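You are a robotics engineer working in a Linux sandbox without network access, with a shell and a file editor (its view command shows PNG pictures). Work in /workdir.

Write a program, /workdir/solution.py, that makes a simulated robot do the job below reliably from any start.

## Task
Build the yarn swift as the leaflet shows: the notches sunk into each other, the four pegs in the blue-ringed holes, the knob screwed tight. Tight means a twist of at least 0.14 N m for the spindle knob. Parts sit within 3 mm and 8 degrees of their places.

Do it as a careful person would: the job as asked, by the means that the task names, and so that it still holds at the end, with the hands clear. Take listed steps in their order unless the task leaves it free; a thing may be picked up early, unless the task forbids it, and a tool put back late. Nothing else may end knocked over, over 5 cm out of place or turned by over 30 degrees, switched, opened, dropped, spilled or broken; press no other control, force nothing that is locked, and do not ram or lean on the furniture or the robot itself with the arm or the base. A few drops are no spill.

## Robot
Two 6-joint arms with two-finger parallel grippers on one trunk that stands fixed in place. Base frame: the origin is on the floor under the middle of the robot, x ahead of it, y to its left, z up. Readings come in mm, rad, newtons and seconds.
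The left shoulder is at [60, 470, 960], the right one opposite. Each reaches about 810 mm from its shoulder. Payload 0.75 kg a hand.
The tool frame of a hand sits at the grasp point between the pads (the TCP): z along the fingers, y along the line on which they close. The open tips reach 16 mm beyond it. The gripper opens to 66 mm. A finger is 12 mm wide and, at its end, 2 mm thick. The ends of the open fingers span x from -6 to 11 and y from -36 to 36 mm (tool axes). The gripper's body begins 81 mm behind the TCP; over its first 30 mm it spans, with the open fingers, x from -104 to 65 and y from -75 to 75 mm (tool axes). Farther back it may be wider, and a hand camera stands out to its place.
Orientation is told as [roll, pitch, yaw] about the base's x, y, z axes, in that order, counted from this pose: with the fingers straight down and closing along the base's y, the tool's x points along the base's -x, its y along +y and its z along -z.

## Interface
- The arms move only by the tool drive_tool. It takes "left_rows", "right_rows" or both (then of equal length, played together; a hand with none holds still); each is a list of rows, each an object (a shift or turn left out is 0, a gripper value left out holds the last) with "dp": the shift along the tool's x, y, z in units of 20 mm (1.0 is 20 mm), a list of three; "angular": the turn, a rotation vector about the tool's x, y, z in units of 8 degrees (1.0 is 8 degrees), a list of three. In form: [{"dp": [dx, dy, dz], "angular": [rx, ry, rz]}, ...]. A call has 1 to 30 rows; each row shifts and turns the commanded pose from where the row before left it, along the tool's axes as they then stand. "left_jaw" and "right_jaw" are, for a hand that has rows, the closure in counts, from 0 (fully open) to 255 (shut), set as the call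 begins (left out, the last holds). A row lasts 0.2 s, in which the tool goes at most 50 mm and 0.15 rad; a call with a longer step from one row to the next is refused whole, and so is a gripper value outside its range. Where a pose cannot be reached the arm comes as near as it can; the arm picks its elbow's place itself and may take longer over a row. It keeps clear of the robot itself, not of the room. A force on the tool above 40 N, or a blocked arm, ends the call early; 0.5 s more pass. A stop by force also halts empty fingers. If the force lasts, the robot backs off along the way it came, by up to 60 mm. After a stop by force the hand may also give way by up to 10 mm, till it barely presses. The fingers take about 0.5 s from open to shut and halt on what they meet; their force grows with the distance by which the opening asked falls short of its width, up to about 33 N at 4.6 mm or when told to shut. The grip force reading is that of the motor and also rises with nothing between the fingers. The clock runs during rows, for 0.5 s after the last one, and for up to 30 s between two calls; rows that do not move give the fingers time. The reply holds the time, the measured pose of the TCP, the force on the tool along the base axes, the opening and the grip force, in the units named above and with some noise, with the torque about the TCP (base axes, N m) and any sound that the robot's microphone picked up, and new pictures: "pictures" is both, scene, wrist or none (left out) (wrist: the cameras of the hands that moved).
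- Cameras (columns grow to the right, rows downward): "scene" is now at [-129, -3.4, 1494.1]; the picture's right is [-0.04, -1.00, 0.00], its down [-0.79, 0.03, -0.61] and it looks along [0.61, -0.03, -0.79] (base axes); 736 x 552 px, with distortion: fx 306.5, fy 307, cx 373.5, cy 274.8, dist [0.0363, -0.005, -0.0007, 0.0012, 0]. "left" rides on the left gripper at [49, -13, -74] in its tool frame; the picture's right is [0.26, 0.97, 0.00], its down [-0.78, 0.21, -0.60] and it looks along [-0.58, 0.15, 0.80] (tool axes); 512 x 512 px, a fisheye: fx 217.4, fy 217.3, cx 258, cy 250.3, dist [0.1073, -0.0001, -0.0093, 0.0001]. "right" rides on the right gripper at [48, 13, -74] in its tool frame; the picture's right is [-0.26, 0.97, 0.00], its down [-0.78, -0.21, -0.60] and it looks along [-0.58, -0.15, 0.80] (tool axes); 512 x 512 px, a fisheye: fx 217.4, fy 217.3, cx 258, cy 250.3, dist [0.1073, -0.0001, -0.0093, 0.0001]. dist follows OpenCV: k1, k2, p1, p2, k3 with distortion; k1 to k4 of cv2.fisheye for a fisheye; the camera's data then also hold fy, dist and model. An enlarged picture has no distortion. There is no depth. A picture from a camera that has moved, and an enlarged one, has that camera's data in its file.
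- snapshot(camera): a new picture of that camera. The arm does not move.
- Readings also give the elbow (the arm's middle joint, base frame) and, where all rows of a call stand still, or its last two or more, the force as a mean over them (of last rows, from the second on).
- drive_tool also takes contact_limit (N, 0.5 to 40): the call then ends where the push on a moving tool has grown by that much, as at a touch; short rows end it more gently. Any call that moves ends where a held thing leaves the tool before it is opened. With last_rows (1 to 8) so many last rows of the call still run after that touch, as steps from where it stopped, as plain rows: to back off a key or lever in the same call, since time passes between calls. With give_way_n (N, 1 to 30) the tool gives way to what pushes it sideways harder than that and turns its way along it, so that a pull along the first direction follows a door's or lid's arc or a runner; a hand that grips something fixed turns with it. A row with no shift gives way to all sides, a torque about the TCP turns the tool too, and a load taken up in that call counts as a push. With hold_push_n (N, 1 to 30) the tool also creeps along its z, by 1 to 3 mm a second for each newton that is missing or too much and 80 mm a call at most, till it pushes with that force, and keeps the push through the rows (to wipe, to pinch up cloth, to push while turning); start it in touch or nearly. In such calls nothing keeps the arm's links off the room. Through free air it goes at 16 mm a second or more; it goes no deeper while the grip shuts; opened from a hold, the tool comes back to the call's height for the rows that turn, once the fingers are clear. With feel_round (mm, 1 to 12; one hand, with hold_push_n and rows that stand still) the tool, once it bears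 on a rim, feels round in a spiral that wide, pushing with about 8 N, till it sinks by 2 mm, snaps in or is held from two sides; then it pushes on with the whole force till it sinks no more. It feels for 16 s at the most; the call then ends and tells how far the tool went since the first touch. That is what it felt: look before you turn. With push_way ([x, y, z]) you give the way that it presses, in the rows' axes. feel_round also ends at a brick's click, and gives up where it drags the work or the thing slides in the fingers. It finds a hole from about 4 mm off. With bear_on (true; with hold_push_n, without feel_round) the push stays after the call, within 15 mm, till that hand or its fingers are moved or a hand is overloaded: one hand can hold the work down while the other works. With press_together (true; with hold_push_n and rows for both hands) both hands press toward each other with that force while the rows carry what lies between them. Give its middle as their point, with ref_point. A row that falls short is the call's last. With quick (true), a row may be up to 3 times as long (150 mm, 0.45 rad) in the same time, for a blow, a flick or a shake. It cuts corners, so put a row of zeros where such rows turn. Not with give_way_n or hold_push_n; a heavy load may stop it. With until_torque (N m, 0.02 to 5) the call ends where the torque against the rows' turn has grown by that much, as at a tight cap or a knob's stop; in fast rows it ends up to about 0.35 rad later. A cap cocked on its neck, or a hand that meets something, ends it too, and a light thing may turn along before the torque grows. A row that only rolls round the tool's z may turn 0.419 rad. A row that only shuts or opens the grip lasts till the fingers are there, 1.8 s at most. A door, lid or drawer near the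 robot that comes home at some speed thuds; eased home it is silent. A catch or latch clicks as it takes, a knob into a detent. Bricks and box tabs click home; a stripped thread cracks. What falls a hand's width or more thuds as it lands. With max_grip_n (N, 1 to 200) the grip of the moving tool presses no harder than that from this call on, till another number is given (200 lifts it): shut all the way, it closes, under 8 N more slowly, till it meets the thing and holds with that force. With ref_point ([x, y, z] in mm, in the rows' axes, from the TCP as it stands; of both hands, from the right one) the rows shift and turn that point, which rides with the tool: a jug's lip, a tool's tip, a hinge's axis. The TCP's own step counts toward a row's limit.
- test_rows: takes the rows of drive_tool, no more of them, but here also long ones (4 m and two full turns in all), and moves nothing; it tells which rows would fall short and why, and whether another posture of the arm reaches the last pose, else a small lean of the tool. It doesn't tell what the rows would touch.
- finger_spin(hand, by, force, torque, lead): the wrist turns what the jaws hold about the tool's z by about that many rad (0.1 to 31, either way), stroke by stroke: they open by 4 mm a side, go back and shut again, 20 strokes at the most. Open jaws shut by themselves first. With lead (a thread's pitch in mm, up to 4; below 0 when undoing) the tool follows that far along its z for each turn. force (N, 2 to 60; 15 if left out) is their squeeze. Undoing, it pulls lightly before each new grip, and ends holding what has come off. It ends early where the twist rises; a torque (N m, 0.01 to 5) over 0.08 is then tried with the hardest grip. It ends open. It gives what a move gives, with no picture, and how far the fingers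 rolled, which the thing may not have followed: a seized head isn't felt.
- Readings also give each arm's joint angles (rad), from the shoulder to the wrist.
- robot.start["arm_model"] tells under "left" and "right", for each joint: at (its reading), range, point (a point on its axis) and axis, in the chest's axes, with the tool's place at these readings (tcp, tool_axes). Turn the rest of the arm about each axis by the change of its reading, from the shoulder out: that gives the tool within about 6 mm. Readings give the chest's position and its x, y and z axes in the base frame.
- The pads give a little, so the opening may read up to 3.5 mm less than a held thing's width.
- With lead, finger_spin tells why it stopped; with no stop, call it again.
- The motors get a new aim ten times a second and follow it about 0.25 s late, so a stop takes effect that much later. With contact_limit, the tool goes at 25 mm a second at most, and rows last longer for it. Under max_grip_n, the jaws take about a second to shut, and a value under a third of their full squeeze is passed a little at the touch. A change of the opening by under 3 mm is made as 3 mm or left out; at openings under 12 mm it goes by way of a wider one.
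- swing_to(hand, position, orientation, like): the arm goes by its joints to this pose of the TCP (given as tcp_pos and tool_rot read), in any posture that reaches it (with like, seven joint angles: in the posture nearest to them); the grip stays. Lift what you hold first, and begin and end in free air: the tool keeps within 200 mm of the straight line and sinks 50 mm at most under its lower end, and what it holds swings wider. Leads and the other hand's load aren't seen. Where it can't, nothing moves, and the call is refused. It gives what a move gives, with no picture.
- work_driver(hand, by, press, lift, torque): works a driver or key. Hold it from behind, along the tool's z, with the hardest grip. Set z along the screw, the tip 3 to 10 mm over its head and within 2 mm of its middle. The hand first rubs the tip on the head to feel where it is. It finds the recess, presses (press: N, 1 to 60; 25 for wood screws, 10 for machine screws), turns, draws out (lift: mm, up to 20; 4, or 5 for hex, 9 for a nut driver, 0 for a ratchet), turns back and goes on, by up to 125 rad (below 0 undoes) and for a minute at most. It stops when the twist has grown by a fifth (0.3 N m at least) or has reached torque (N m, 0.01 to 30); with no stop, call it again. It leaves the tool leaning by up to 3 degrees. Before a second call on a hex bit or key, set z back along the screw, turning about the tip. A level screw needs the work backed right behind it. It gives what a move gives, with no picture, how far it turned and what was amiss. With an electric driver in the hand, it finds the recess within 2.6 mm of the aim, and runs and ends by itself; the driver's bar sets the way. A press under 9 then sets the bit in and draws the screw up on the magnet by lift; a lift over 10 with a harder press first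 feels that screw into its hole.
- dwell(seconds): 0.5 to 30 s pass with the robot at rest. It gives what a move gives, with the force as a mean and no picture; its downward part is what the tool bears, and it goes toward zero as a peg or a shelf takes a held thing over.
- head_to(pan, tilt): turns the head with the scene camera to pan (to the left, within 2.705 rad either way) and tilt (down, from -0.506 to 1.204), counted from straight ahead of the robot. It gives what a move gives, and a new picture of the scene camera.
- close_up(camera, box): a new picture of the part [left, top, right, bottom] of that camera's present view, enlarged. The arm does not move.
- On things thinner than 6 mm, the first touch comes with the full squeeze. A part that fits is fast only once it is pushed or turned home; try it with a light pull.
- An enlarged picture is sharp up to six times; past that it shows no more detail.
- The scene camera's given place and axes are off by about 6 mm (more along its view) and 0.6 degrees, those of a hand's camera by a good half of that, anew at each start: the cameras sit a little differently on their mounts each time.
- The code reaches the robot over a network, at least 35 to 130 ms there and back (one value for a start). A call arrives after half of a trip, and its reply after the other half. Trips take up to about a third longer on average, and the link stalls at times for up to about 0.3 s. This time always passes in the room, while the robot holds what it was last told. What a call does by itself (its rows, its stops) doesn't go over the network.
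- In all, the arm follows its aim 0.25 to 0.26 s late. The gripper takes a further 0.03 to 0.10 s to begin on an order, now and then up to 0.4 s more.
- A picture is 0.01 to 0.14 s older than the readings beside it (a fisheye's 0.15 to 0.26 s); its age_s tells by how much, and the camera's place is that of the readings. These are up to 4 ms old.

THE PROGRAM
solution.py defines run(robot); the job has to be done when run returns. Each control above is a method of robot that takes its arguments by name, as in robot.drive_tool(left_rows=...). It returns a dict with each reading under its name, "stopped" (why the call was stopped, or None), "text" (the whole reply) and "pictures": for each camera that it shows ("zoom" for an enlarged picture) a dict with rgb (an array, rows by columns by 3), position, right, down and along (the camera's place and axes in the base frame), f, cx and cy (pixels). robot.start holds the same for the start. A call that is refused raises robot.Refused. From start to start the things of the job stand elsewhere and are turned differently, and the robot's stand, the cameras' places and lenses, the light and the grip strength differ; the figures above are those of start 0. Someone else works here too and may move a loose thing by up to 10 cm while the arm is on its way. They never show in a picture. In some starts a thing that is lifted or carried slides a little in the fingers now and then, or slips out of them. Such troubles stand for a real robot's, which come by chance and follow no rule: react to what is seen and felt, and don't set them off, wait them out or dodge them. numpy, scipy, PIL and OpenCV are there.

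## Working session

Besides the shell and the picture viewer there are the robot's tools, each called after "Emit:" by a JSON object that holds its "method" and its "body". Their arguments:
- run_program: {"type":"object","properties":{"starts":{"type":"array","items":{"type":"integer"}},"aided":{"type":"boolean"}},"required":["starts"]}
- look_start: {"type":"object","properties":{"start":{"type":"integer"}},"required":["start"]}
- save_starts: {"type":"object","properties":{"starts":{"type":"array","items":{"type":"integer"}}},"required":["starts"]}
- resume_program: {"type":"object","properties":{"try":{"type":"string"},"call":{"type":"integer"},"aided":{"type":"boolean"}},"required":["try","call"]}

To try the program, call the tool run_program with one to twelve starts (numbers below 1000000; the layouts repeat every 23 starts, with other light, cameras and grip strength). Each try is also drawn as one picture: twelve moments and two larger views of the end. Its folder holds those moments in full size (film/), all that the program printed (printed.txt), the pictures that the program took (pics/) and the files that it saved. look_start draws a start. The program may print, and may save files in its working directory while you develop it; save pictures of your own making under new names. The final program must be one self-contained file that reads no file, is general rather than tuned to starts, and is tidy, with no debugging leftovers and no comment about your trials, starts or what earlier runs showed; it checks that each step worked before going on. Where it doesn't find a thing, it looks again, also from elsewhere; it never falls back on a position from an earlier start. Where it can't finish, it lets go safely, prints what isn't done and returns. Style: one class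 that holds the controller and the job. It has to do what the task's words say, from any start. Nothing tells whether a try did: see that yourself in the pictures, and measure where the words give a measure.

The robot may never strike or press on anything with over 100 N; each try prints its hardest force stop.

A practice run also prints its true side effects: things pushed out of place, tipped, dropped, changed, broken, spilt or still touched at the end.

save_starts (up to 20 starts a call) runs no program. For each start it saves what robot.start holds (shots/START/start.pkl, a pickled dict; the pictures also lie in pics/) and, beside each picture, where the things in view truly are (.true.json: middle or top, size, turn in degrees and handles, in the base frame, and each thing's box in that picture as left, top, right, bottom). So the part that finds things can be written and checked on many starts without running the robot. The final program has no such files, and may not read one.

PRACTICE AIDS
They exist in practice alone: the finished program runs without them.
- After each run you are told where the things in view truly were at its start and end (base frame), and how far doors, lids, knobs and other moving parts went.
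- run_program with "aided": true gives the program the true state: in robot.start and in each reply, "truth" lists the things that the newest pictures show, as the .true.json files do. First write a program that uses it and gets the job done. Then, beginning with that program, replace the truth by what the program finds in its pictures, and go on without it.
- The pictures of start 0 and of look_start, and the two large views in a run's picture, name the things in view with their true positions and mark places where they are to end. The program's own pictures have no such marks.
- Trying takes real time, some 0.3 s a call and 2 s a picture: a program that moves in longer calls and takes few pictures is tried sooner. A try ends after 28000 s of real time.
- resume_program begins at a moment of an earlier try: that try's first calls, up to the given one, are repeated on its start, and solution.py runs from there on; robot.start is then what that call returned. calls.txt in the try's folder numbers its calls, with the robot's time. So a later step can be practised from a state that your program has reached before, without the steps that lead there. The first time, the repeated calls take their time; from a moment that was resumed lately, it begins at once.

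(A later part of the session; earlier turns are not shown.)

```bash
cd /workdir && sed -n 1,330p src/e_job.py
```

```text
# ---------------------------------------------------------------- the job

STROKE = 1.5 * np.pi
SNUG, TIGHT = 0.1, 0.24

# Where to aim, try after try, when a part catches: x and y at a hole, the yaw in degrees at a notch.
PROBES = [(0, 0, 0), (0, 0, 0), (1.5, 0, 0.8), (-1.5, 0, -0.8), (0, 1.5, 0), (0, -1.5, 1.5), (0, 0, -1.5),
          (2, 2, 0.5), (-2, -2, -0.5), (-2, 2, 2.2), (2, -2, -2.2), (0, 0, 0)]


class Setback(Exception):
    """A step has not worked; it may be tried again after a new look at the table."""


class SwiftBuilder:
    """Keeps a model of the table true to the pictures, and moves the arms to build the swift."""

    def __init__(self, robot):
        self.robot = robot
        self.arms = [make_arm(robot.start, side) for side in SIDES]
        self.parts = kit()
        self.found, self.done = set(), []
        self.head = frame('head')
        self.stand = frame('stand', [box('unknown', -300, 182, -640, 640, 780, 837)])
        self.leaflet = frame('leaflet', [box('unknown', 0, 200, -205, 205, 0, 60),
                                         box('unknown', 15, 190, -205, 205, 60, 140),
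                                         box('unknown', 40, 160, -205, 205, 140, 270)])
        self.leaflet.pose = flat(2000, 0, TABLE)
        self.table = None
        self.note(robot.start)

    # ------------------------------------------------------------ moving

    def note(self, reply):
        for arm in self.arms:
            arm.joints, arm.gap = solve(arm, read_pose(reply, arm.side)), reply[arm.side + '_finger_gap']
            arm.hand.pose = true_pose(arm, arm.joints)
            for blade, sign in zip(arm.fingers, (1, -1)):
                blade.pose = rigid((0, sign * arm.gap / 2, 0))
        return reply

    def lead(self, arm, commands, gap=None, **options):
        """Sends the arm through these joint commands. Tells whether it was stopped."""
        poses = [chain(arm, arm.command)[0]]
        for command in commands:
            only_rolls = np.abs(command - arm.command)[:5].max() < 1e-9
            poses += between(poses[-1], chain(arm, command)[0], 45, 0.4 if only_rolls else 0.14)
            arm.command = command
        rows = rows_through(poses) + [{}] * (2 if gap is None else 4)
        if gap is not None:
            options[arm.side + '_jaw'] = int(np.clip((FULL_GAP - gap) * 255 / FULL_GAP, 0, 255))
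        for first in range(0, len(rows), 30):
            stopped = self.note(self.robot.drive_tool(**{arm.side + '_rows': rows[first:first + 30]}, **options))['stopped']
            if stopped:
                self.anchor(arm)
                break
        if arm.held and gap is None and arm.gap < width_of(arm.held) - 6:
            raise Setback(f'the {arm.held.name} has slipped out of the fingers')
        return bool(stopped)

    def anchor(self, arm):
        """Tells the arm by numbers to stay where it is, so that all later rows start from a known command."""
        arm.command = command_for(arm, arm.joints, 0)
        pose = chain(arm, arm.command)[0]
        angles = Rotation.from_matrix(pose[:3, :3] @ TOOL_DOWN).as_euler('xyz')
        self.note(self.robot.swing_to(hand=arm.side, position=pose[:3, 3].tolist(), orientation=angles.tolist()))
        arm.lag_doubt[:, 0, 0] += 0.005 ** 2

    def drive(self, arm, path, gap=None, free=True):
        """Leads the arm through these joint readings, allowing for its droop and its joints' friction."""
        before, last, way, commands = arm.joints, arm.joints, np.zeros(6), []
        for joints in path:
            moves = np.abs(joints - last) > 0.001
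            way, last = np.where(moves, np.sign(joints - last), way), np.where(moves, joints, last)
            commands.append(command_for(arm, joints, way))
        if self.lead(arm, commands, gap):
            raise Setback(f'the {arm.side} hand was stopped on its way')
        if free:
            learn_lags(arm, before, way)

    def move(self, arm, goal, step=15.0, free=True):
        """A straight move of the tool to a true pose; free tells that it is not meant to touch anything."""
        self.drive(arm, [readings_for(arm, pose) for pose in between(arm.hand.pose, goal, step)], free=free)

    def settle(self, arm, goal, point=PINCH, tolerance=1.0, tries=5):
        """Repeats a move till this point of the tool is where the goal puts it."""
        for _ in range(tries):
            miss = (carry(arm.hand.pose, point) - carry(goal, point)) * (1, 1, 0.5)
            if np.linalg.norm(miss) < tolerance and np.linalg.norm(turn_of(inverse(goal) @ arm.hand.pose)) < 0.02:
                break
            self.move(arm, goal)

    def set_gap(self, arm, gap):
        self.lead(arm, [], gap)

    def things(self, *but):
        """The parts whose places are known, without these and what they carry."""
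        return [part for name, part in self.parts.items()
                if name in self.found and not any(node is other for node in lineage(part) for other in but)]

    def clearance(self, arm, poses, gap, held=None):
        """How much room the whole arm and what it holds have at each of these tool poses."""
        balls = finger_balls(gap)
        if held is not None:
            load = part_balls(held)
            balls = np.vstack([balls, np.column_stack([carry(held.pose, load[:, :3]), load[:, 3]])])
        balls = np.hstack([spread_balls(poses, balls), arm_balls(arm, poses)])
        distance = room(balls, self.things(arm.hand) + [self.stand, self.leaflet])
        return np.minimum(np.minimum(distance, (balls[..., 2] - balls[..., 3]).min(1) - TABLE), self.apart(arm, balls))

    def apart(self, arm, balls):
        """How far each set of balls keeps from the other arm, less a margin."""
        other = self.other(arm)
        pose = other.hand.pose[None]
        theirs = np.hstack([arm_balls(other, pose), spread_balls(pose, finger_balls(other.gap)[8::2])])[0]
        least = np.full(balls.shape[:2], np.inf)
        for ball_ in theirs:
            least = np.minimum(least, np.linalg.norm(balls[..., :3] - ball_[:3], axis=2) - balls[..., 3] - ball_[3])
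        return least.min(1) - 10

    def other(self, arm):
        return self.arms[arm is self.arms[0]]

    def travel(self, arm, goal, gap=None):
        """Takes the tool to a pose in free air, by the lowest way that keeps clear of everything."""
        start, widest, best = arm.hand.pose, max(arm.gap, gap or 0), (-np.inf, None)
        low = min(start[2, 3], goal[2, 3])
        for height in low + np.array([0, 25, 50, 75, 100, 130, 160, 200, 250, 300]):
            raised = [moved(pose, max(height - pose[2, 3], 0) * UP) for pose in (start, goal)]
            ends = [np.clip(readings_for(arm, pose), arm.lowest, arm.highest) for pose in raised]
            path = [readings_for(arm, pose) for pose in between(start, raised[0], 20)]
            path += list(np.linspace(*ends, int(np.max(np.abs(ends[1] - ends[0]) / (0.05, 0.06, 0.09, 0.1, 0.1, 0.1))) + 2))
            path += [readings_for(arm, pose) for pose in between(raised[1], goal, 20)]
            path = np.clip(path, arm.lowest, arm.highest)
            poses = np.array([true_pose(arm, joints) for joints in path])
            distance = self.clearance(arm, poses, widest, arm.held)
            away = [np.linalg.norm(poses[:, :2, 3] - end[:2, 3], axis=1) + 150 * np.abs(path - q)[:, 3:].max(1)
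                    for end, q in zip((start, goal), ends)]
            wanted = np.minimum(np.minimum(distance[0] + 0.4 * away[0], distance[-1] + 0.4 * away[1]) - 4, 20)
            spare = np.min(distance - wanted)
            best = max(best, (spare, path), key=lambda option: option[0])
            if spare >= 0:
                break
        if best[0] < -12:
            raise Setback(f'there is no free way for the {arm.side} hand')
        self.drive(arm, best[1], gap)

    def park(self, arm):
        goal = tool_pose((230, SIDES[arm.side] * 660, 1000), SIDES[arm.side] * 45 * DEG)
        if np.linalg.norm(arm.hand.pose[:3, 3] - goal[:3, 3]) > 40:
            self.travel(arm, goal)

    # ------------------------------------------------------------ seeing

    def scenery(self):
        return self.things() + [self.stand, self.leaflet] + [node for arm in self.arms for node in arm.fingers + [arm.hand]]

    def play(self, part):
        """How far a part may have gone since it was last seen, as a covariance in its own axes."""
        if any(part is arm.held for arm in self.arms):
            return doubt_of(2, 2, 0.04, 0.04 if is_bar(part) else 0.001)
        if part.parent is None:
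            return doubt_of(2, 0.05, 0.001, 0.015 if is_bar(part) or part.name == 'block' else 0)
        return doubt_of(0.3, 0.2, 0.005, {'lower arm': 0.05, 'upper arm': 0.01, 'short foot': 0.01}.get(part.name, 0))

    def scene_picture(self):
        wide = self.note(self.robot.head_to(pan=0, tilt=0.9))['pictures']['scene']
        tiles = []
        for span in ((-780, -230), (-270, 270), (230, 780)):
            corners = [(x, y, z) for x, z in ((210, TABLE), (780, TABLE + 60)) for y in span]
            pixels = project(wide, carry(inverse(given_pose(wide)), corners))[0]
            edges = np.clip(np.r_[pixels.min(0), pixels.max(0)], 0, wide['rgb'].shape[1::-1] * 2)
            tiles.append(self.robot.close_up(camera='scene', box=edges.round().tolist())['pictures']['zoom'])
        if self.table is None:
            self.head.pose = given_pose(wide)
        return develop(stitch(tiles), self.head)

    def find_table(self, picture):
        """The table's outline and the place of the leaflet."""
        look, seen, green = plan_view(picture, TABLE)
        self.table = cv2.convexHull(GRID[largest(green)][:, :2].astype(np.float32))
        paper = seen & ~green & (likeness(look, 'nylon') > 0.3) & self.on_table(GRID) & (GRID[..., 0] > 450)
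        paper = largest(cv2.morphologyEx(paper.astype(np.uint8), cv2.MORPH_OPEN, np.ones((5, 5))))
        columns = np.flatnonzero(paper.any(0))
        if len(columns) * CELL < 200:
            return
        front = GRID[paper.argmax(0)[columns], columns]
        lines = [(slope, np.median(front[:, 0] - slope * front[:, 1])) for slope in np.arange(-0.7, 0.7, 0.01)]
        slope, x = min(lines, key=lambda line: np.minimum(np.abs(front[:, 0] - np.polyval(line, front[:, 1])), 10).sum())
        y = np.mean(np.percentile(front[np.abs(front[:, 0] - x - slope * front[:, 1]) < 8, 1], (0, 100)))
        self.leaflet.pose = flat(x + slope * y, y, TABLE, -np.arctan(slope))

    def on_table(self, points, margin=0.0):
        corners = self.table[:, 0].astype(float)
        inward = unit(np.roll(corners, -1, 0) - corners)[:, ::-1] * (-1, 1)
        return (np.asarray(points)[..., :2] @ inward.T - (inward * corners).sum(1)).min(-1) > margin

    def detect(self, picture, part, anywhere=False):
        """Looks for a part that lies loose on the table, and takes its place into the model."""
        self.found.discard(part.name)
        others = self.scenery()
        low, high = part.low, part.high
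        height = TABLE + min(high[2], 24) / 2
        look, seen, _ = plan_view(picture, height)
        chance = likeness(look, list(LOOKS)[part.solids[0].material]) * seen
        chance *= anywhere or self.on_table(GRID, -10)
        eye, cells = world(picture['camera'])[:3, 3], chance > 0.1
        chance[cells] *= trace(others, eye, unit(GRID[cells] + height * UP - eye))[2] < 0
        part.parent, best = None, (0.0, part.pose)
        for score, place in patches(chance, high[0] - low[0], high[1] - low[1], 3):
            for yaw in (0, np.pi) if part.name == 'long foot' else (0,):
                part.pose = place @ flat(0, 0, TABLE, yaw) @ rigid((-(low[0] + high[0]) / 2, 0, 0))
                along = 45 if is_bar(part) else 9
                search(picture, others + [part], part, spread(part.pose, (along, 3), (9, 3), 0, 0, 0,
                                                              (0.05, 0.025) if high[0] > 50 else 0))
                match = self.match(picture, others + [part], part, doubt_of(6, 0, 0, 0.05 * (high[0] > 50)))
                if match > 0.6:
                    best = max(best, (match + score, part.pose), key=lambda option: option[0])
        part.pose = best[1]
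        if best[0]:
            self.found.add(part.name)
        return best[0] > 0

    @staticmethod
    def match(picture, bodies, part, doubt, reaches=(6, 3, 2)):
        """Fits one part to a picture and tells what share of its borders is there."""
        expected, found = fit([picture], bodies, [(part, doubt)], reaches)[0][part.name]
        return found / max(expected, 15)

    def survey(self):
        """Finds every part with the scene camera."""
        for arm in self.arms:
            self.anchor(arm)
            self.park(arm)
        picture = self.scene_picture()
        self.find_table(picture)
        for name in ('block', 'long foot', 'upper arm', 'lower arm', 'short foot', 'spacer', 'washer', 'knob'):
            if self.detect(picture, self.parts[name]) and name == 'block':
                self.find_sticks(picture)
        free = [(part, doubt_of(8, 0, 0, 0.03 * (part.high[0] > 50))) for part in self.things() if part.parent is None]
        fit([picture], self.scenery(), [(self.head, doubt_of(5, 7, 0.01, 0.01))] + free, (4, 2, 2))
        return picture

    def find_sticks(self, picture):
        """Finds which holes of the block hold the pegs and the post."""
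        block, sticks = self.parts['block'], [part for part in self.parts.values() if is_stick(part)]
        holes = [flat(k * BLOCK_PITCH, 0, 8) for k in range(-2, 3)]
        back = inverse(world(picture['camera']))
        shafts = np.array([carry(block.pose @ hole, np.outer(np.arange(30, 90, 5), UP)) for hole in holes])
        look = looks_of(sample(picture['balanced'], project(picture, carry(back, shafts))[0]))
        red = likeness(look, 'red').mean(1).argmax()
        for stick, hole in zip(sticks, [holes.pop(red)] + holes):
            stick.parent, stick.pose = block, hole
            self.found.add(stick.name)

    def snapshot(self, arm):
        return develop(self.robot.snapshot(camera=arm.side)['pictures'][arm.side], arm.camera)

    def look(self, arm, loose=(), picture=None, reaches=(14, 7, 3, 2)):
        """Fits the hand and the parts to a picture of its camera and learns the arm's errors from it.

        loose holds (part, covariance) for parts that may have moved more than usual.
        Returns, per part, the share of its borders that were found."""
        picture = picture or self.snapshot(arm)
        keep = np.r_[np.ones(24), np.full(6, error_terms(arm, arm.joints)[4])]
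        arm.errors, arm.seen_at = arm.errors * keep.reshape(5, 6), arm.joints
        arm.doubt = arm.doubt * np.outer(keep, keep) + np.diag((1.03 - keep ** 2) * (np.arange(30) >= 24)
                                                              * ERROR_SIGMAS.ravel() ** 2)
        arm.hand.pose = expected = true_pose(arm, arm.joints)
        slopes, bodies = error_slopes(arm), self.scenery()
        doubt = slopes @ arm.doubt @ slopes.T
        wider = {part.name: covariance for part, covariance in loose}
        free = [(arm.hand, doubt)] + [(part, wider.get(part.name, self.play(part))) for part in self.things()]
        priors = [arm.hold if node is arm.held else node.pose for node, _ in free]
        if np.trace(doubt[3:, 3:]) > 0.03 ** 2:
            turns = spread(np.eye(4), 0, 0, 0, (0.18, 0.02), (0.18, 0.02), (0.15, 0.03))
            search(picture, bodies, arm.hand, [expected @ arm.camera.pose @ turn @ inverse(arm.camera.pose)
                                               for turn in turns], 4)
        tally, covariance = fit([picture], bodies, free, reaches, priors)
        shares = {name: found / max(count, 10) for name, (count, found) in tally.items()}
        count, found = sum(tally[part.name] for part in self.things(arm.hand))
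        for (node, _), prior in zip(free[1:], priors[1:]):
            if shares[node.name] < 0.4 and not any(child.parent is node for child in self.things()):
                node.pose = prior
        if found > 0.5 * count + 10:
            gain = arm.doubt @ slopes.T @ np.linalg.inv(doubt)
            arm.errors = arm.errors + (gain @ twist_of(inverse(expected) @ arm.hand.pose)).reshape(5, 6)
            arm.doubt = arm.doubt - gain @ (doubt - covariance[:6, :6]) @ gain.T
        else:
            for (node, _), prior in zip(free, priors):
                if not any(arm.hand is above for above in lineage(node)):
                    node.pose = prior
        arm.hand.pose = true_pose(arm, arm.joints)
        return shares

    def calibrate(self, arm):
        """Learns how the camera sits on the hand, from the fingers, and how the arm errs, from the parts."""
        sign, mount = SIDES[arm.side], doubt_of(4, 4, 0.005, 0.005)
        for x, y, heading, lean in ((430, 330, -20, 0), (400, 140, -100, 0), (480, 250, -20, 25), (400, 430, 70, 0)):
            self.travel(arm, tool_pose((x, sign * y, 940), sign * heading * DEG, lean * DEG), FULL_GAP)
            picture, before = self.snapshot(arm), arm.camera.pose
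            if np.trace(mount) > 9:
                search(picture, arm.fingers, arm.camera,
                       [moved(arm.mount, shift) for shift in itertools.product(np.arange(-12, 13, 1.5), repeat=3)])
            tally, covariance = fit([picture], arm.fingers, [(arm.camera, mount)], (5, 3, 2), [before])
            if tally['finger'][1] > 0.6 * tally['finger'][0]:
                mount = covariance
            else:
                arm.camera.pose = before
            self.look(arm, picture=picture)

    # ------------------------------------------------------------ planning

    def effort(self, arm, poses, part, gap):
        """How awkward and how cramped each tool pose is while the hand takes or leaves this part."""
        _, first, copies = np.unique(poses.round(3).reshape(-1, 16) + 0.0, return_index=True, return_inverse=True, axis=0)
        poses = poses[first]
        cost = strain(arm, poses)
        rows = np.flatnonzero(np.isfinite(cost))
        if len(rows):
            bodies = self.things(part, arm.hand) + [self.stand, self.leaflet]
            hand = arm_balls(arm, poses[rows])
            distance = np.minimum(room(hand, bodies), (hand[..., 2] - hand[..., 3]).min(1) - TABLE)
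            cost[rows] += crowding(distance - 3, 20)
            cost[rows] += crowding(room(spread_balls(poses[rows], finger_balls(gap)), bodies, 10) + 1.5, 10)
        return cost[copies.ravel()]

    def plan(self, part, seat, to_mount=False):
```

```bash
cd /workdir && sed -n 330,640p src/e_job.py
```

```text
    def plan(self, part, seat, to_mount=False):
        """The best hand and grip for taking a part to a seat, with the turn of the seat that suits."""
        best, turns = SimpleNamespace(cost=np.inf), turns_of(part)
        for arm in self.arms:
            grips, cost = grips_of(part, to_mount)
            poses = world(part) @ grips
            cost = cost + self.effort(arm, poses, part, width_of(part) + 9)
            cost += crowding(room(arm_balls(arm, poses), [part]), 10)
            grips, cost = grips[np.isfinite(cost)], cost[np.isfinite(cost)]
            if not len(grips):
                continue
            poses = (seat @ turns @ grips[:, None]).reshape(-1, 4, 4)
            if to_mount:
                poses = moved(poses, self.drop_of(part) * UP)
            total = cost[:, None] + self.effort(arm, poses, part, width_of(part) + 6).reshape(len(grips), -1)
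            g, t = np.unravel_index(total.argmin(), total.shape)
            if total[g, t] < best.cost:
                best = SimpleNamespace(cost=total[g, t], arm=arm, grip=grips[g], turn=turns[t])
        return best

    @staticmethod
    def drop_of(part):
        """How high above its seat the fingers have to leave a part, for the bar that crosses under them."""
        return {'short foot': 14.0, 'upper arm': 12.0, 'knob': 7.0}.get(part.name, 0.0)

    def in_the_way(self, part, sites):
        """For each place of the long foot, whether this part would hinder the work there."""
        clear = room(spread_balls(sites, FEET[:14] if part.name == 'short foot' else FEET), [part])
        if part.name in ('upper arm', 'washer', 'knob'):
            clear = np.minimum(clear, room(spread_balls(sites, SHADE), [part], 60) - (0 if is_bar(part) else 28))
        return clear < (14 if is_bar(part) else 24)

    def choose_site(self):
        """Where the long foot should lie: on the table, in reach of both hands, with little to clear away."""
        foot, block = self.parts['long foot'], self.parts['block']
        sites = flats(np.arange(320, 480, 12), np.arange(-130, 131, 20), np.arange(24) * 15 * DEG)
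        sites = np.concatenate([[foot.pose], sites])
        cost = np.r_[0, np.full(len(sites) - 1, 2.0)]
        far = np.array([np.linalg.norm(sites[:, :2, 3] - arm.shoulder[:2] - arm.errors[2, :2], axis=1) for arm in self.arms])
        cost += np.minimum((np.maximum(far - 535, 0) / 36) ** 2, 8).sum(0) + 20 * (far.min(0) > 580)
        feet, crown = spread_balls(sites, FEET), spread_balls(sites, CROWN)
        cost += 1.5 * (~self.on_table(feet, 18)).sum(1) + 20 * (~self.on_table(feet, -15)).any(1)
        cost += crowding(room(crown, [self.stand], 60) - 12, 40)
        fixed = [part for part in self.things() if block in lineage(part)] + [self.leaflet]
        cost += crowding(room(feet, fixed, 60) - 12, 40) + crowding(room(crown, fixed, 100) - 25, 70)
        hole = sites[:, :2, 3] + POST_RADIUS * sites[:, :2, 0]
        nearest = min(self.arms, key=lambda arm: np.linalg.norm(world(block)[:2, 3] - arm.shoulder[:2]))
        cost += (np.maximum(np.linalg.norm(hole - nearest.shoulder[:2], axis=1) - 560, 0) / 50) ** 2
        cost += (np.maximum(290 - hole[:, 0], 0) / 30) ** 2
        for part in self.things(foot, block):
            cost += self.in_the_way(part, sites) * (3.0 if is_bar(part) else 2.0)
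        options = []
        for k in np.argsort(cost)[:400]:
            if options and cost[k] > min(options)[0]:
                break
            aside = {part.name for part in self.things(foot, block) if self.in_the_way(part, sites[[k]])[0]}
            self.found -= aside
            options.append((cost[k] + (k and min(self.plan(foot, sites[k]).cost / 2, 6)), k))
            self.found |= aside
        return sites[min(options)[1]]

    def choose_spot(self, part, site, seat, to_mount):
        """A free spot on the table for a part, clear of the site, from which it can go on to its seat."""
        spots = flats(np.arange(270, 600, 22), np.arange(-594, 600, 22), np.arange(12) * 15 * DEG if is_bar(part) else [0])
        if part.name == 'long foot':
            spots = np.concatenate([spots, spots @ flat(0, 0, 0, np.pi)])
        balls = spread_balls(spots, part_balls(part))
        keep = self.on_table(balls, 25).all(1) & (balls[..., 0].min(1) > 250)
        spots, balls = spots[keep], balls[keep]
        cost = crowding(room(balls, self.things(part) + [self.leaflet], 60) - 20, 35)
        if part.name != 'long foot':
            swift = frame('swift', [rod('unknown', 165 if part.name not in ('short foot', 'spacer') else 125, 0, 20),
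                                    box('unknown', 0, 200, -18, 18, 0, 20)])
            swift.pose = site
            cost += crowding(room(balls, [swift], 60) - 15, 30)
        far = [np.linalg.norm(spots[:, :2, 3] - arm.shoulder[:2], axis=1) for arm in self.arms]
        start, parent, best = part.pose, part.parent, SimpleNamespace(cost=np.inf)
        cost += np.linalg.norm(spots[:, :2, 3] - world(part)[:2, 3], axis=1) / 400
        for reach in (np.min(far, 0), np.max(far, 0) - 60):
            ranking = cost + (np.maximum(reach - 520, 0) / 45) ** 2
            for _ in range(7):
                k = ranking.argmin()
                if not np.isfinite(ranking[k]):
                    break
                alike = np.linalg.norm(spots[:, :2, 3] - spots[k, :2, 3], axis=1) < 70
                ranking[alike & (np.abs(spots[:, :2, 0] @ spots[k, :2, 0]) > 0.9)] = np.inf
                option = self.plan(part, spots[k])
                if option.cost + cost[k] < best.cost:
                    part.pose, part.parent = spots[k], None
                    option.cost += cost[k] + min(self.plan(part, seat, to_mount).cost, 12)
                    part.pose, part.parent = start, parent
                    if option.cost < best.cost:
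                        best, best.spot = option, spots[k] @ option.turn
        return best

    # ------------------------------------------------------------ handling

    def take(self, arm, part, grip):
        """Takes a part by this grip, lifts it and sees that it is held."""
        self.park(self.other(arm))
        width, others = width_of(part), self.things(part) + [self.stand, self.leaflet]
        pose = (world(part) @ grip)[None]
        gap = max(width + np.array([9, 13, 18, 24]), key=lambda gap: min(
            room(spread_balls(pose, finger_balls(gap)), others)[0], (gap - width) / 2))
        rise = (20 if is_bar(part) else part.high[2]) - carry(grip, (2.5, 0, 16))[2]
        self.travel(arm, moved(world(part) @ grip, (rise + 25) * UP), gap)
        root = lineage(part)[-1]
        for height in (rise + 6, 0):
            if self.look(arm, [(root, doubt_of(5, 0.05, 0.001, 0.04 * (root.high[0] > 50)))])[part.name] < 0.5:
                raise Setback(f'the {part.name} is not where it was')
            goal = moved(world(part) @ grip, height * UP)
            self.move(arm, goal, step=8)
            self.settle(arm, goal, tolerance=1.3, tries=3)
        self.set_gap(arm, 0)
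        if not width - 5 < arm.gap < width + 2:
            raise Setback(f'the fingers missed the {part.name}')
        attach(part, arm.hand)
        part.pose[1, 3] -= carry(part.pose, carry(grip, PINCH))[1]
        arm.held, arm.hold = part, part.pose
        self.move(arm, moved(arm.hand.pose, (30 if is_stick(part) else 20) * UP), step=8)
        self.look(arm)

    def release(self, arm, part, parent):
        self.set_gap(arm, width_of(part) + 12)
        attach(part, parent)
        arm.held = None

    def carry_to(self, part, plan, spot):
        """Takes a part and sets it down on the table."""
        arm = plan.arm
        self.take(arm, part, plan.grip)
        self.travel(arm, moved(spot, 22 * UP) @ inverse(part.pose))
        self.look(arm)
        self.move(arm, moved(spot, 6 * UP) @ inverse(part.pose), step=8)
        self.move(arm, moved(spot, -1.5 * UP) @ inverse(part.pose), step=4, free=False)
        self.release(arm, part, None)
        part.pose = flat(*part.pose[:2, 3], TABLE, yaw_of(part.pose))
        self.move(arm, moved(arm.hand.pose, 45 * UP))
        self.look(arm, [(part, doubt_of(4, 0.05, 0.001, 0.04 * is_bar(part)))])

    def lay_long_foot(self):
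        foot, block = self.parts['long foot'], self.parts['block']
        site = self.choose_site()
        for part in self.things(foot, block):
            if self.in_the_way(part, site[None])[0]:
                seat = site @ SEATS['lower arm'][1] @ SEATS[part.name][1] if part.name == 'upper arm' else site @ SEATS[part.name][1]
                plan = self.choose_spot(part, site, moved(seat, 0 * UP), True)
                self.carry_to(part, plan, plan.spot)
        if np.abs(site - foot.pose).max() > 8 or abs(wrap(yaw_of(site) - yaw_of(foot.pose))) > 0.05:
            plan = self.plan(foot, site)
            if plan.cost > 12:
                plan = self.choose_spot(foot, site, site, False)
                self.carry_to(foot, plan, plan.spot)
                plan = self.plan(foot, site)
            self.carry_to(foot, plan, site)

    def fetch(self, part, seat):
        """Takes a part in a grip that suits its seat, by way of a spot on the table if need be."""
        for arm in self.arms:
            if arm.held is part:
                return arm
        plan = self.plan(part, seat, True)
        if plan.cost > 9 and not is_stick(part):
            detour = self.choose_spot(part, self.parts['long foot'].pose, seat, True)
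            if detour.cost < plan.cost:
                self.carry_to(part, detour, detour.spot)
                plan = self.plan(part, seat, True)
        if not np.isfinite(plan.cost):
            raise Setback(f'no hand can take the {part.name} to its place')
        self.take(plan.arm, part, plan.grip)
        return plan.arm

    def best_turn(self, arm, seat):
        """Which of the held part's equal turns suits the arm best at this seat."""
        part = arm.held
        turns = turns_of(part)
        poses = moved(seat @ turns @ inverse(part.pose), (self.drop_of(part) + 3) * UP)
        cost = np.minimum(self.effort(arm, poses, part, arm.gap + 6), 50) + np.minimum(strain(arm, poses), 500)
        if part.name == 'knob':
            cost = np.abs(solve(arm, poses)[:, 5] + STROKE / 2)
        return turns[cost.argmin()]

    def lower(self, arm, parent, seat, entry):
        """Lowers the held part over the spindle or into its hole, backing off and aiming anew where it catches."""
        part, foot, end = arm.held, self.parts['long foot'], self.drop_of(arm.held)
        offset = np.eye(4)

        def goal(height):
            return world(parent) @ moved(seat @ offset, height * UP) @ inverse(part.pose)

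        def now():
            return inverse(world(parent) @ seat) @ world(part)

        self.travel(arm, goal(entry + 20))
        height = entry
        for attempt, (x, y, yaw) in enumerate(PROBES):
            self.look_at(arm, foot)
            if height < entry - 15:
                offset = flat(*now()[:2, 3], 0, yaw * DEG)
            else:
                offset = flat(x, y, 0) if height > entry - 5 else flat(x / 2, y / 2, 0)
            self.move(arm, goal(height + 4), step=5)
            if not attempt:
                self.look(arm)
            self.settle(arm, goal(height + 4), carry(part.pose, (0, 0, 0)), 0.9, 3)
            height = now()[2, 3]
            while height > end + 3:
                start, target = height, max(height - (9 if height > entry - 16 else 14), end - 2)
                self.move(arm, goal(target), step=4, free=False)
                height = now()[2, 3]
                if height > start - 0.35 * (start - target) and height > end + 3:
                    break
            else:
                return
            self.move(arm, moved(arm.hand.pose, 6 * UP), free=False)
        raise Setback(f'the {part.name} does not go down')

    def look_at(self, arm, part):
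        """A look that has to show this part, which may have been pushed a little."""
        root = lineage(part)[-1]
        if self.look(arm, [(root, doubt_of(4, 0.05, 0.001, 0.03 * (root.high[0] > 50)))])[part.name] < 0.45:
            raise Setback(f'the {part.name} is not where it was')

    def press_home(self, arm, part, seat):
        """Presses a notched bar down with the fingertips on both sides of the spindle; tells how high it stays."""
        tips = np.array([(-2.3, 0, 16.2), (8.1, 0, 16.2)])
        top = (world(part.parent) @ seat)[2, 3] + part.top

        def above():
            return carry(arm.hand.pose, tips)[:, 2].min() - top

        self.move(arm, moved(arm.hand.pose, (part.top + 8 - above()) * UP))
        self.set_gap(arm, 19)
        place = arm.hand.pose
        place = moved(place, -above() * UP)
        for _ in range(4):
            height = above()
            self.move(arm, moved(place, max(height - 16, -7) * UP), step=5, free=False)
            if above() < 2 or above() > height - 2:
                break
        return above()

    def roll(self, arm, angle, pace, **options):
        """Turns the wrist alone to this angle. Tells whether it was stopped."""
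        rolls = np.linspace(arm.command[5], angle, int(abs(angle - arm.command[5]) / pace) + 2)[1:]
        return self.lead(arm, [np.r_[arm.command[:5], roll] for roll in rolls], **options)

    def stroke(self, arm, hub, angle, pace, press, torque):
        """Rolls the wrist while pressing down as if the hand had to go press mm below the hub.

        Tells whether the twist has grown to the given torque."""
        low, high = (command_for(arm, readings_for(arm, moved(hub, -depth * UP)), 0)[:5] for depth in (press, 0))
        self.lead(arm, [np.r_[low, arm.command[5]]])
        if self.roll(arm, angle, pace, until_torque=torque):
            return True
        self.lead(arm, [np.r_[high, arm.command[5]]])
        return False

    def screw_tight(self, arm):
        """Turns the knob down till it is tight. The hand's push keeps the swift from turning along."""
        knob, foot, start = self.parts['knob'], self.parts['long foot'], arm.hand.pose
        hub, turned, snug = start, 0.0, False
        for _ in range(24):
            if arm.joints[5] > STROKE / 2 - 0.3:
                self.release(arm, knob, foot)
                knob.pose = flat(0, 0, max(85 - turned / (2 * np.pi), 78))
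                self.roll(arm, -STROKE / 2, 0.38)
                self.look_at(arm, foot)
                hub = moved(start, carry(world(knob), (0, 0, 14 + PINCH[2])) - start[:3, 3])
                self.settle(arm, hub, np.zeros(3), 1.5, 3)
                self.set_gap(arm, 0)
                if arm.gap < 25:
                    raise Setback('the fingers missed the knob')
            before = arm.joints[5]
            if not snug:
                snug = self.stroke(arm, hub, STROKE / 2, 0.25, 17, SNUG)
            elif self.stroke(arm, hub, before + 0.7, 0.04, 24, TIGHT):
                return
            else:
                snug = False
            turned += arm.joints[5] - before
        raise Setback('the knob does not get tight')

    def mount(self, name):
        """One step of the leaflet: brings a part to its seat and sees that it sits there."""
        part, (parent, seat, entry) = self.parts[name], SEATS[name]
        parent = self.parts[parent]
        if name.startswith('peg'):
            self.choose_peg(part, world(parent) @ seat)
        arm = self.fetch(part, world(parent) @ seat)
        seat = seat @ self.best_turn(arm, world(parent) @ seat)
        self.lower(arm, parent, seat, entry)
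        if name == 'knob':
            self.screw_tight(arm)
        self.release(arm, part, parent)
        part.pose = seat
        if name in ('short foot', 'upper arm') and self.press_home(arm, part, seat) > 2.5:
            raise Setback(f'the notch of the {name} has not sunk')
        self.move(arm, moved(arm.hand.pose, 45 * UP))
        self.look_at(arm, part)
        part.pose = flat(*seat[:3, 3], yaw_of(part.pose if name == 'lower arm' else seat))
        self.done.append(name)

    def choose_peg(self, part, seat):
        """Lets that peg bear this name which is easiest to take to the seat."""
        pegs = [peg for peg in self.things() if peg.name.startswith('peg') and peg.name not in self.done]
        if not any(arm.held for arm in self.arms):
            easiest = min(pegs, key=lambda peg: self.plan(peg, seat, True).cost)
            part.pose, part.parent, easiest.pose, easiest.parent = easiest.pose, easiest.parent, part.pose, part.parent
```

```bash
cd /workdir && cat dev/exp.py dev/x2.py dev/x4.py dev/lay.py dev/mont.py; ls runs
```

```text
import pickle, time, os
from PIL import Image
np.set_printoptions(precision=2, suppress=True, linewidth=220)
def overlay(pic,bodies,s=1.5,reach=2):
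    e=expected_edges(pic,bodies,narrow=8); off,cl=measure_edges(pic,e,reach)
    im=cv2.resize(pic['rgb'],None,fx=s,fy=s,interpolation=cv2.INTER_CUBIC).copy()
    for p,o,c in zip(e.pixels,off,cl):
        col=(0,255,255) if c>0.2 and abs(o)<1.3 else ((255,0,255) if c>0.2 else (255,0,0))
        cv2.circle(im,tuple(int(round(v)) for v in (p+0.5)*s-0.5),1,col,-1)
    return im
def F(v,n=1): return '['+' '.join(f'{x:.{n}f}' for x in v)+']'
def six(T): return F(twist_of(T)*[1,1,1,57.3,57.3,57.3])
class Spy:
    def __init__(s,robot): s.r=robot; s.n=0; s.start=robot.start; s.Refused=robot.Refused; s.truth=None; s.last=robot.start
    def __getattr__(s,name):
        def call(**k):
            s.n+=1; r=getattr(s.r,name)(**k)
            if r.get('truth'): s.truth=r['truth']
            if 'left_tcp_pos' in r: s.last=r
            if r.get('stopped') or 'sound' in r.get('text','').lower() or 'heard' in r.get('text','').lower(): log('  !',name,[l[:90] for l in r['text'].split('\n') if not l.startswith(('left_','right_','chest','head','t:','left j','right j'))],'M',r.get('right_moment'),r.get('left_moment'))
            return r
        return call
LAG=[]; OUT=None; SPY=None
def log(*a): print(f'[{SPY.n}]',*a,file=OUT,flush=True)
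class Dev(SwiftBuilder):
    def look(s,arm,loose=(),picture=None,**k):
        picture=picture or s.snapshot(arm); before=arm.hand.pose; P={p.name:p.pose for p in s.things()}; t=time.time()
        r=super().look(arm,loose,picture,**k)
        names=[p.name for p,_ in loose]+([arm.held.name] if arm.held else [])
        log('look',arm.side,'hand',six(inverse(before)@arm.hand.pose),*[f'| {n} {r[n]:.2f} {six(inverse(P[n])@s.parts[n].pose)}' for n in dict.fromkeys(names)],'' if names else {n:round(float(v),2) for n,v in r.items() if v>0})
        Image.fromarray(overlay(picture,s.scenery())).save(f'o{SPY.n:03d}.jpg',quality=90)
        return r
    def state(s,arm,tag,goal=None):
        r=SPY.last; h=arm.side
        log(tag,'' if goal is None else F(np.r_[arm.hand.pose[:3,3]-goal[:3,3],turn_of(arm.hand.pose@inverse(goal))*57.3]),'F',F(r[h+'_wrist_force'],0),'gap',arm.gap)
    def move(s,arm,goal,**k):
        r=super().move(arm,goal,**k); s.state(arm,'  move',goal); return r
    def travel(s,arm,goal,gap=None):
        super().travel(arm,goal,gap); s.state(arm,'travel',goal)
    def set_gap(s,arm,gap):
        r=super().set_gap(arm,gap); s.state(arm,'  gap'); return r
    def take(s,arm,part,grip):
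        log('TAKE',part.name,arm.side,'at',F(carry(grip,PINCH),0),'z',F(grip[:3,2],2),'cpu',round(time.process_time()))
        super().take(arm,part,grip)
    def stroke(s,arm,*a,**k):
        r=super().stroke(arm,*a,**k); log('  stroke',a[1:],'q6',round(arm.joints[5],2),'tcp',F((inverse(world(s.parts['long foot']))@arm.hand.pose)[:3,3]),'M',SPY.last[arm.side+'_moment'][2],'F',SPY.last[arm.side+'_wrist_force'][2]); return r
    def press_home(s,*a):
        r=super().press_home(*a); log('PRESSED',round(r,1)); return r
    def release(s,arm,part,parent):
        if parent and arm.held: log('RELEASE',part.name,six(inverse(world(parent)@SEATS[part.name][1])@world(part)))
        super().release(arm,part,parent)
    def choose_site(s):
        t=time.process_time(); r=super().choose_site(); log('SITE',six(r),'from',six(s.parts['long foot'].pose),round(time.process_time()-t,1)); return r
    def choose_spot(s,part,*a):
        t=time.process_time(); r=super().choose_spot(part,*a); log('SPOT',part.name,r.cost,six(r.spot) if r.cost<1e9 else '',round(time.process_time()-t,1)); return r
    def zoom(s,point,size=60):
        w=s.robot.snapshot(camera='scene')['pictures']['scene']; u,v=project(w,carry(inverse(s.head.pose),[point]))[0][0]
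        z=s.robot.close_up(camera='scene',box=[u-size,v-size*.75,u+size,v+size*.75])['pictures']['zoom']
        Image.fromarray(z['rgb']).save(f'z{SPY.n:03d}.jpg',quality=92)
def begin(robot):
    global OUT,SPY
    OUT=open('out.txt','w'); SPY=Spy(robot); return Dev(SPY)
def keep(b,name):
    pickle.dump({k:v for k,v in b.__dict__.items() if k!='robot'},open(name+'.pkl','wb')); log('STATE',name)
def resume(robot,path,n=0):
    global OUT,SPY
    OUT=open('out.txt','w'); SPY=Spy(robot); SPY.n=n; b=Dev.__new__(Dev); b.__dict__.update(pickle.load(open('/workdir/runs/'+path,'rb'))); b.robot=SPY
    for name,new in kit().items():
        old=b.parts[name]; old.__dict__.update({k:v for k,v in new.__dict__.items() if k not in('pose','parent')})
    for arm in b.arms: arm.__dict__.setdefault('hold',None)
    b.__dict__.setdefault('done',[])
    for node in b.scenery():
        if not hasattr(node,'top'): node.top=-np.inf
    return b
def brief(r): return [l for l in r['text'].split('\n') if not l.startswith(('left_','right_','chest','head'))]
def truth(b,arm,tag,*names):
    r=b.robot.snapshot(camera=arm.side if arm else 'scene')
    log('TRUTH',tag,*[f"| {t['name'][:10]} {F(t['centre'],0)} y{t['yaw']:.0f} t{t['tilt']}" for t in r.get('truth') or [] if any(n in t['name'] for n in names) and (t['centre'][2]>812 or 'peg' not in t['name'])])
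def mount(b,name,end=None,release=True):
    part=b.parts[name]; parent,seat,entry=SEATS[name]; parent=b.parts[parent]
    p=b.fetch(part,world(parent)@seat); arm=p.arm; seat=seat@p.turn
    rel=lambda t:log('REL',t,six(inverse(world(parent)@seat)@world(part)))
    b.lower(arm,parent,seat,entry,b.drop_of(part) if end is None else end); b.look(arm); rel('low')
    if not release: return arm
    b.release(arm,parent); part.pose=seat
    b.move(arm,moved(arm.hand.pose,45*UP)); b.look(arm,[(part,doubt_of(1,5,.03,.03*is_bar(part)))]); rel('left')
    part.pose=flat(*seat[:3,3],yaw_of(part.pose))
    return arm
def start(b):
    pic=b.survey(); log('survey',time.process_time())
    for arm in b.arms: b.calibrate(arm); b.park(arm)
    b.stand.pose=rigid(np.mean([arm.errors[2,:3] for arm in b.arms],0))
def keep(b,name):
    pickle.dump({k:v for k,v in b.__dict__.items() if k!='robot'},open(name+'.pkl','wb')); log('STATE',name)
def run(robot):
    b=begin(robot); start(b); P=b.parts; foot=P['long foot']
    b.lay_long_foot()
    for n in list(SEATS)[:5]: mount(b,n)
    keep(b,'washer')
    arm=mount(b,'knob',9,False)
    keep(b,'knob')
    b.zoom(world(foot)[:3,3]+70*UP,45)
def run(robot):
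    b=resume(robot,'023_start24/pegs.pkl',264); P=b.parts
    part=P['post']; foot=P['long foot']
    parent,seat0,entry=SEATS['post']; parent=P[parent]
    arm=b.fetch(part,world(parent)@seat0); keep(b,'held')
    turn0=b.best_turn(arm,world(parent)@seat0)
    for dyaw in (45,-30,22,10,0):
            turn=turn0@flat(0,0,0,dyaw*DEG)
            goal=lambda h: world(parent)@seat0@flat(0,0,h)@turn@inverse(part.pose)
            now=lambda: inverse(world(parent)@seat0)@world(part)
            b.travel(arm,goal(34))
            b.look_at(arm,foot)
            b.move(arm,goal(23),step=5); b.settle(arm,goal(21),carry(part.pose,(0,0,0)),.7,4)
            est=[F(now()[:3,3])]
            for h in (14,9,4,-1)+((-5,-10,-15,-20) if dyaw==0 else ()):
                b.move(arm,goal(h),step=4,free=False)
                T=b.robot.snapshot(camera='right')['truth']
                a=[t for t in T if 'long' in t['name']][0]; p=[t for t in T if 'post' in t['name']][0]
                est.append(F(now()[:3,3])+f"z{p['centre'][2]-806:.0f}F{SPY.last['right_wrist_force'][2]:.0f}")
                if now()[2,3]>h+4 and dyaw: break
            log('TRIAL',dyaw,'rel',p['yaw']-a['yaw'],*est,'| t',p['tilt'])
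            if dyaw: b.move(arm,goal(18),step=4,free=False); b.move(arm,goal(34),step=5,free=False)
    b.move(arm,goal(now()[2,3]),free=False)
    b.release(arm,part,parent); b.move(arm,moved(arm.hand.pose,45*UP)); b.look(arm); truth(b,arm,'end','post','long')
import json,glob,numpy as np,cv2,sys
from PIL import Image
def things(s):
    out={}
    for f in glob.glob(f'/workdir/shots/{s}/pics/*.true.json'):
        for t in json.load(open(f))['things']:
            out[(t['name'],tuple(t['centre']))]=t
    return list(out.values())
if __name__=='__main__':
    ims=[]
    for s in range(23):
        im=np.full((230,420,3),255,'u1'); k=0.26
        P=lambda x,y:(int(210-y*k),int(228-x*k))
        for sh in (470,-470):
            cv2.circle(im,P(60,sh),int(600*k),(200,200,255),1)
        cv2.line(im,P(178,800),P(178,-800),(150,150,150),1)
        for t in things(s):
            x,y,z=t['centre']; a=np.radians(t['yaw']); L,W=t['size'][:2]
            c=np.array([[1,1],[1,-1],[-1,-1],[-1,1]])*[L/2,W/2]@np.array([[np.cos(a),np.sin(a)],[-np.sin(a),np.cos(a)]])+[x,y]
            col={'long':(60,20,0),'shor':(140,90,60),'tall':(140,90,60),'lowe':(220,200,120),'uppe':(230,100,30),'nylo':(170,170,170),'skei':(0,160,0),'yarn':(255,0,0),'spin':(0,0,0)}.get(t['name'][:4],(0,0,255))
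            cv2.fillPoly(im,[np.array([P(*p) for p in c])],col)
            if t['name'][:4]=='long': cv2.circle(im,P(x-40*np.cos(a),y-40*np.sin(a)),2,(255,255,0),-1)
        cv2.putText(im,str(s),(4,18),0,0.6,(0,0,0),2); cv2.rectangle(im,(0,0),(419,229),(0,0,0))
        ims.append(im)
    ims.append(ims[0]*0)
    M=np.vstack([np.hstack(ims[4*i:4*i+4]) for i in range(6)]); Image.fromarray(M).save('/workdir/pics/lay.png')
import sys
from PIL import Image
out=sys.argv[1]; cols=int(sys.argv[2]); sc=float(sys.argv[3]); fs=sys.argv[4:]
ims=[Image.open(f).convert('RGB') for f in fs]
ims=[i.resize((int(i.width*sc),int(i.height*sc)),Image.LANCZOS) for i in ims]
w=max(i.width for i in ims);h=max(i.height for i in ims)
M=Image.new('RGB',(w*cols,h*((len(ims)+cols-1)//cols)))
for k,i in enumerate(ims): M.paste(i,(w*(k%cols),h*(k//cols)))
M.save(out)
002_start0
003_start0
004_start0
005_start0
005_start10
005_start3
006_start2
007_start2
008_start9
010_start0
011_start23
011_start24
011_start25
011_start26
011_start27
011_start28
011_start29
011_start30
011_start31
011_start32
011_start33
011_start34
012_start3
013_start1
014_start1
015_start24
015_start25
016_start24
017_start24
018_start24
019_start24
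020_start24
021_start24
022_start24
023_start24
024_start24
025_start24
026_start24
027_start24
028_start24
029_start24
030_start24
031_start24
032_start24
033_start24
034_start24
```

View /workdir/start0/pics/000_scene.png

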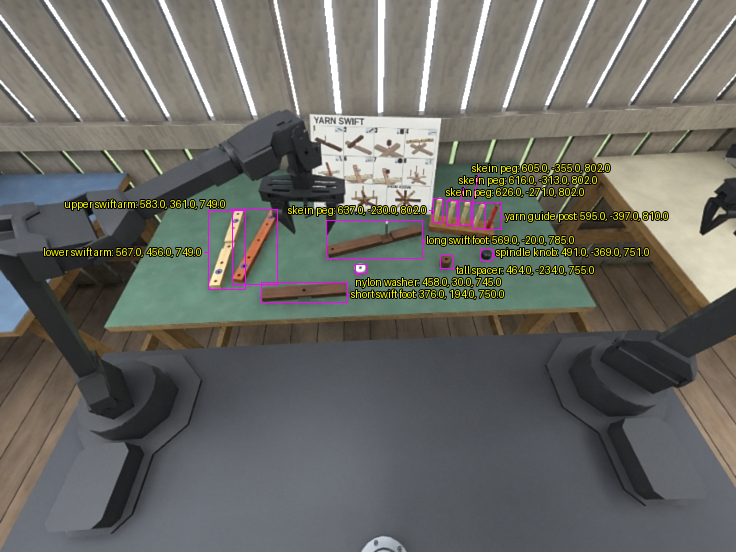

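```bash
cd /workdir && python dev/lay.py && ls pics | head -50; ls runs/015_start24 | head -30; cat runs/015_start25/printed.txt | tail -20
```

```text
all0.png
all1.png
lay.png
m.png
m2.png
calls.txt
film
film.png
knob.pkl
lag.pkl
o013.jpg
o015.jpg
o017.jpg
o019.jpg
o023.jpg
o025.jpg
o027.jpg
o029.jpg
o033.jpg
o037.jpg
o041.jpg
o043.jpg
o048.jpg
o053.jpg
o057.jpg
o061.jpg
o064.jpg
o066.jpg
o074.jpg
o077.jpg
o082.jpg
o085.jpg
o089.jpg
o091.jpg
o093.jpg
Traceback (most recent call last):
  File "solution.py", line 1391, in run
    for n in list(SEATS)[:5]: mount(b,n)
                              ~~~~~^^^^^
  File "solution.py", line 1376, in mount
    b.lower(arm,parent,seat,entry,b.drop_of(part) if end is None else end); b.look(arm); rel('low')
    ~~~~~~~^^^^^^^^^^^^^^^^^^^^^^^^^^^^^^^^^^^^^^^^^^^^^^^^^^^^^^^^^^^^^^^
  File "solution.py", line 1310, in lower
    raise Setback(f'the {part.name} does not go down')
<run_path>.Setback: the short foot does not go down
```

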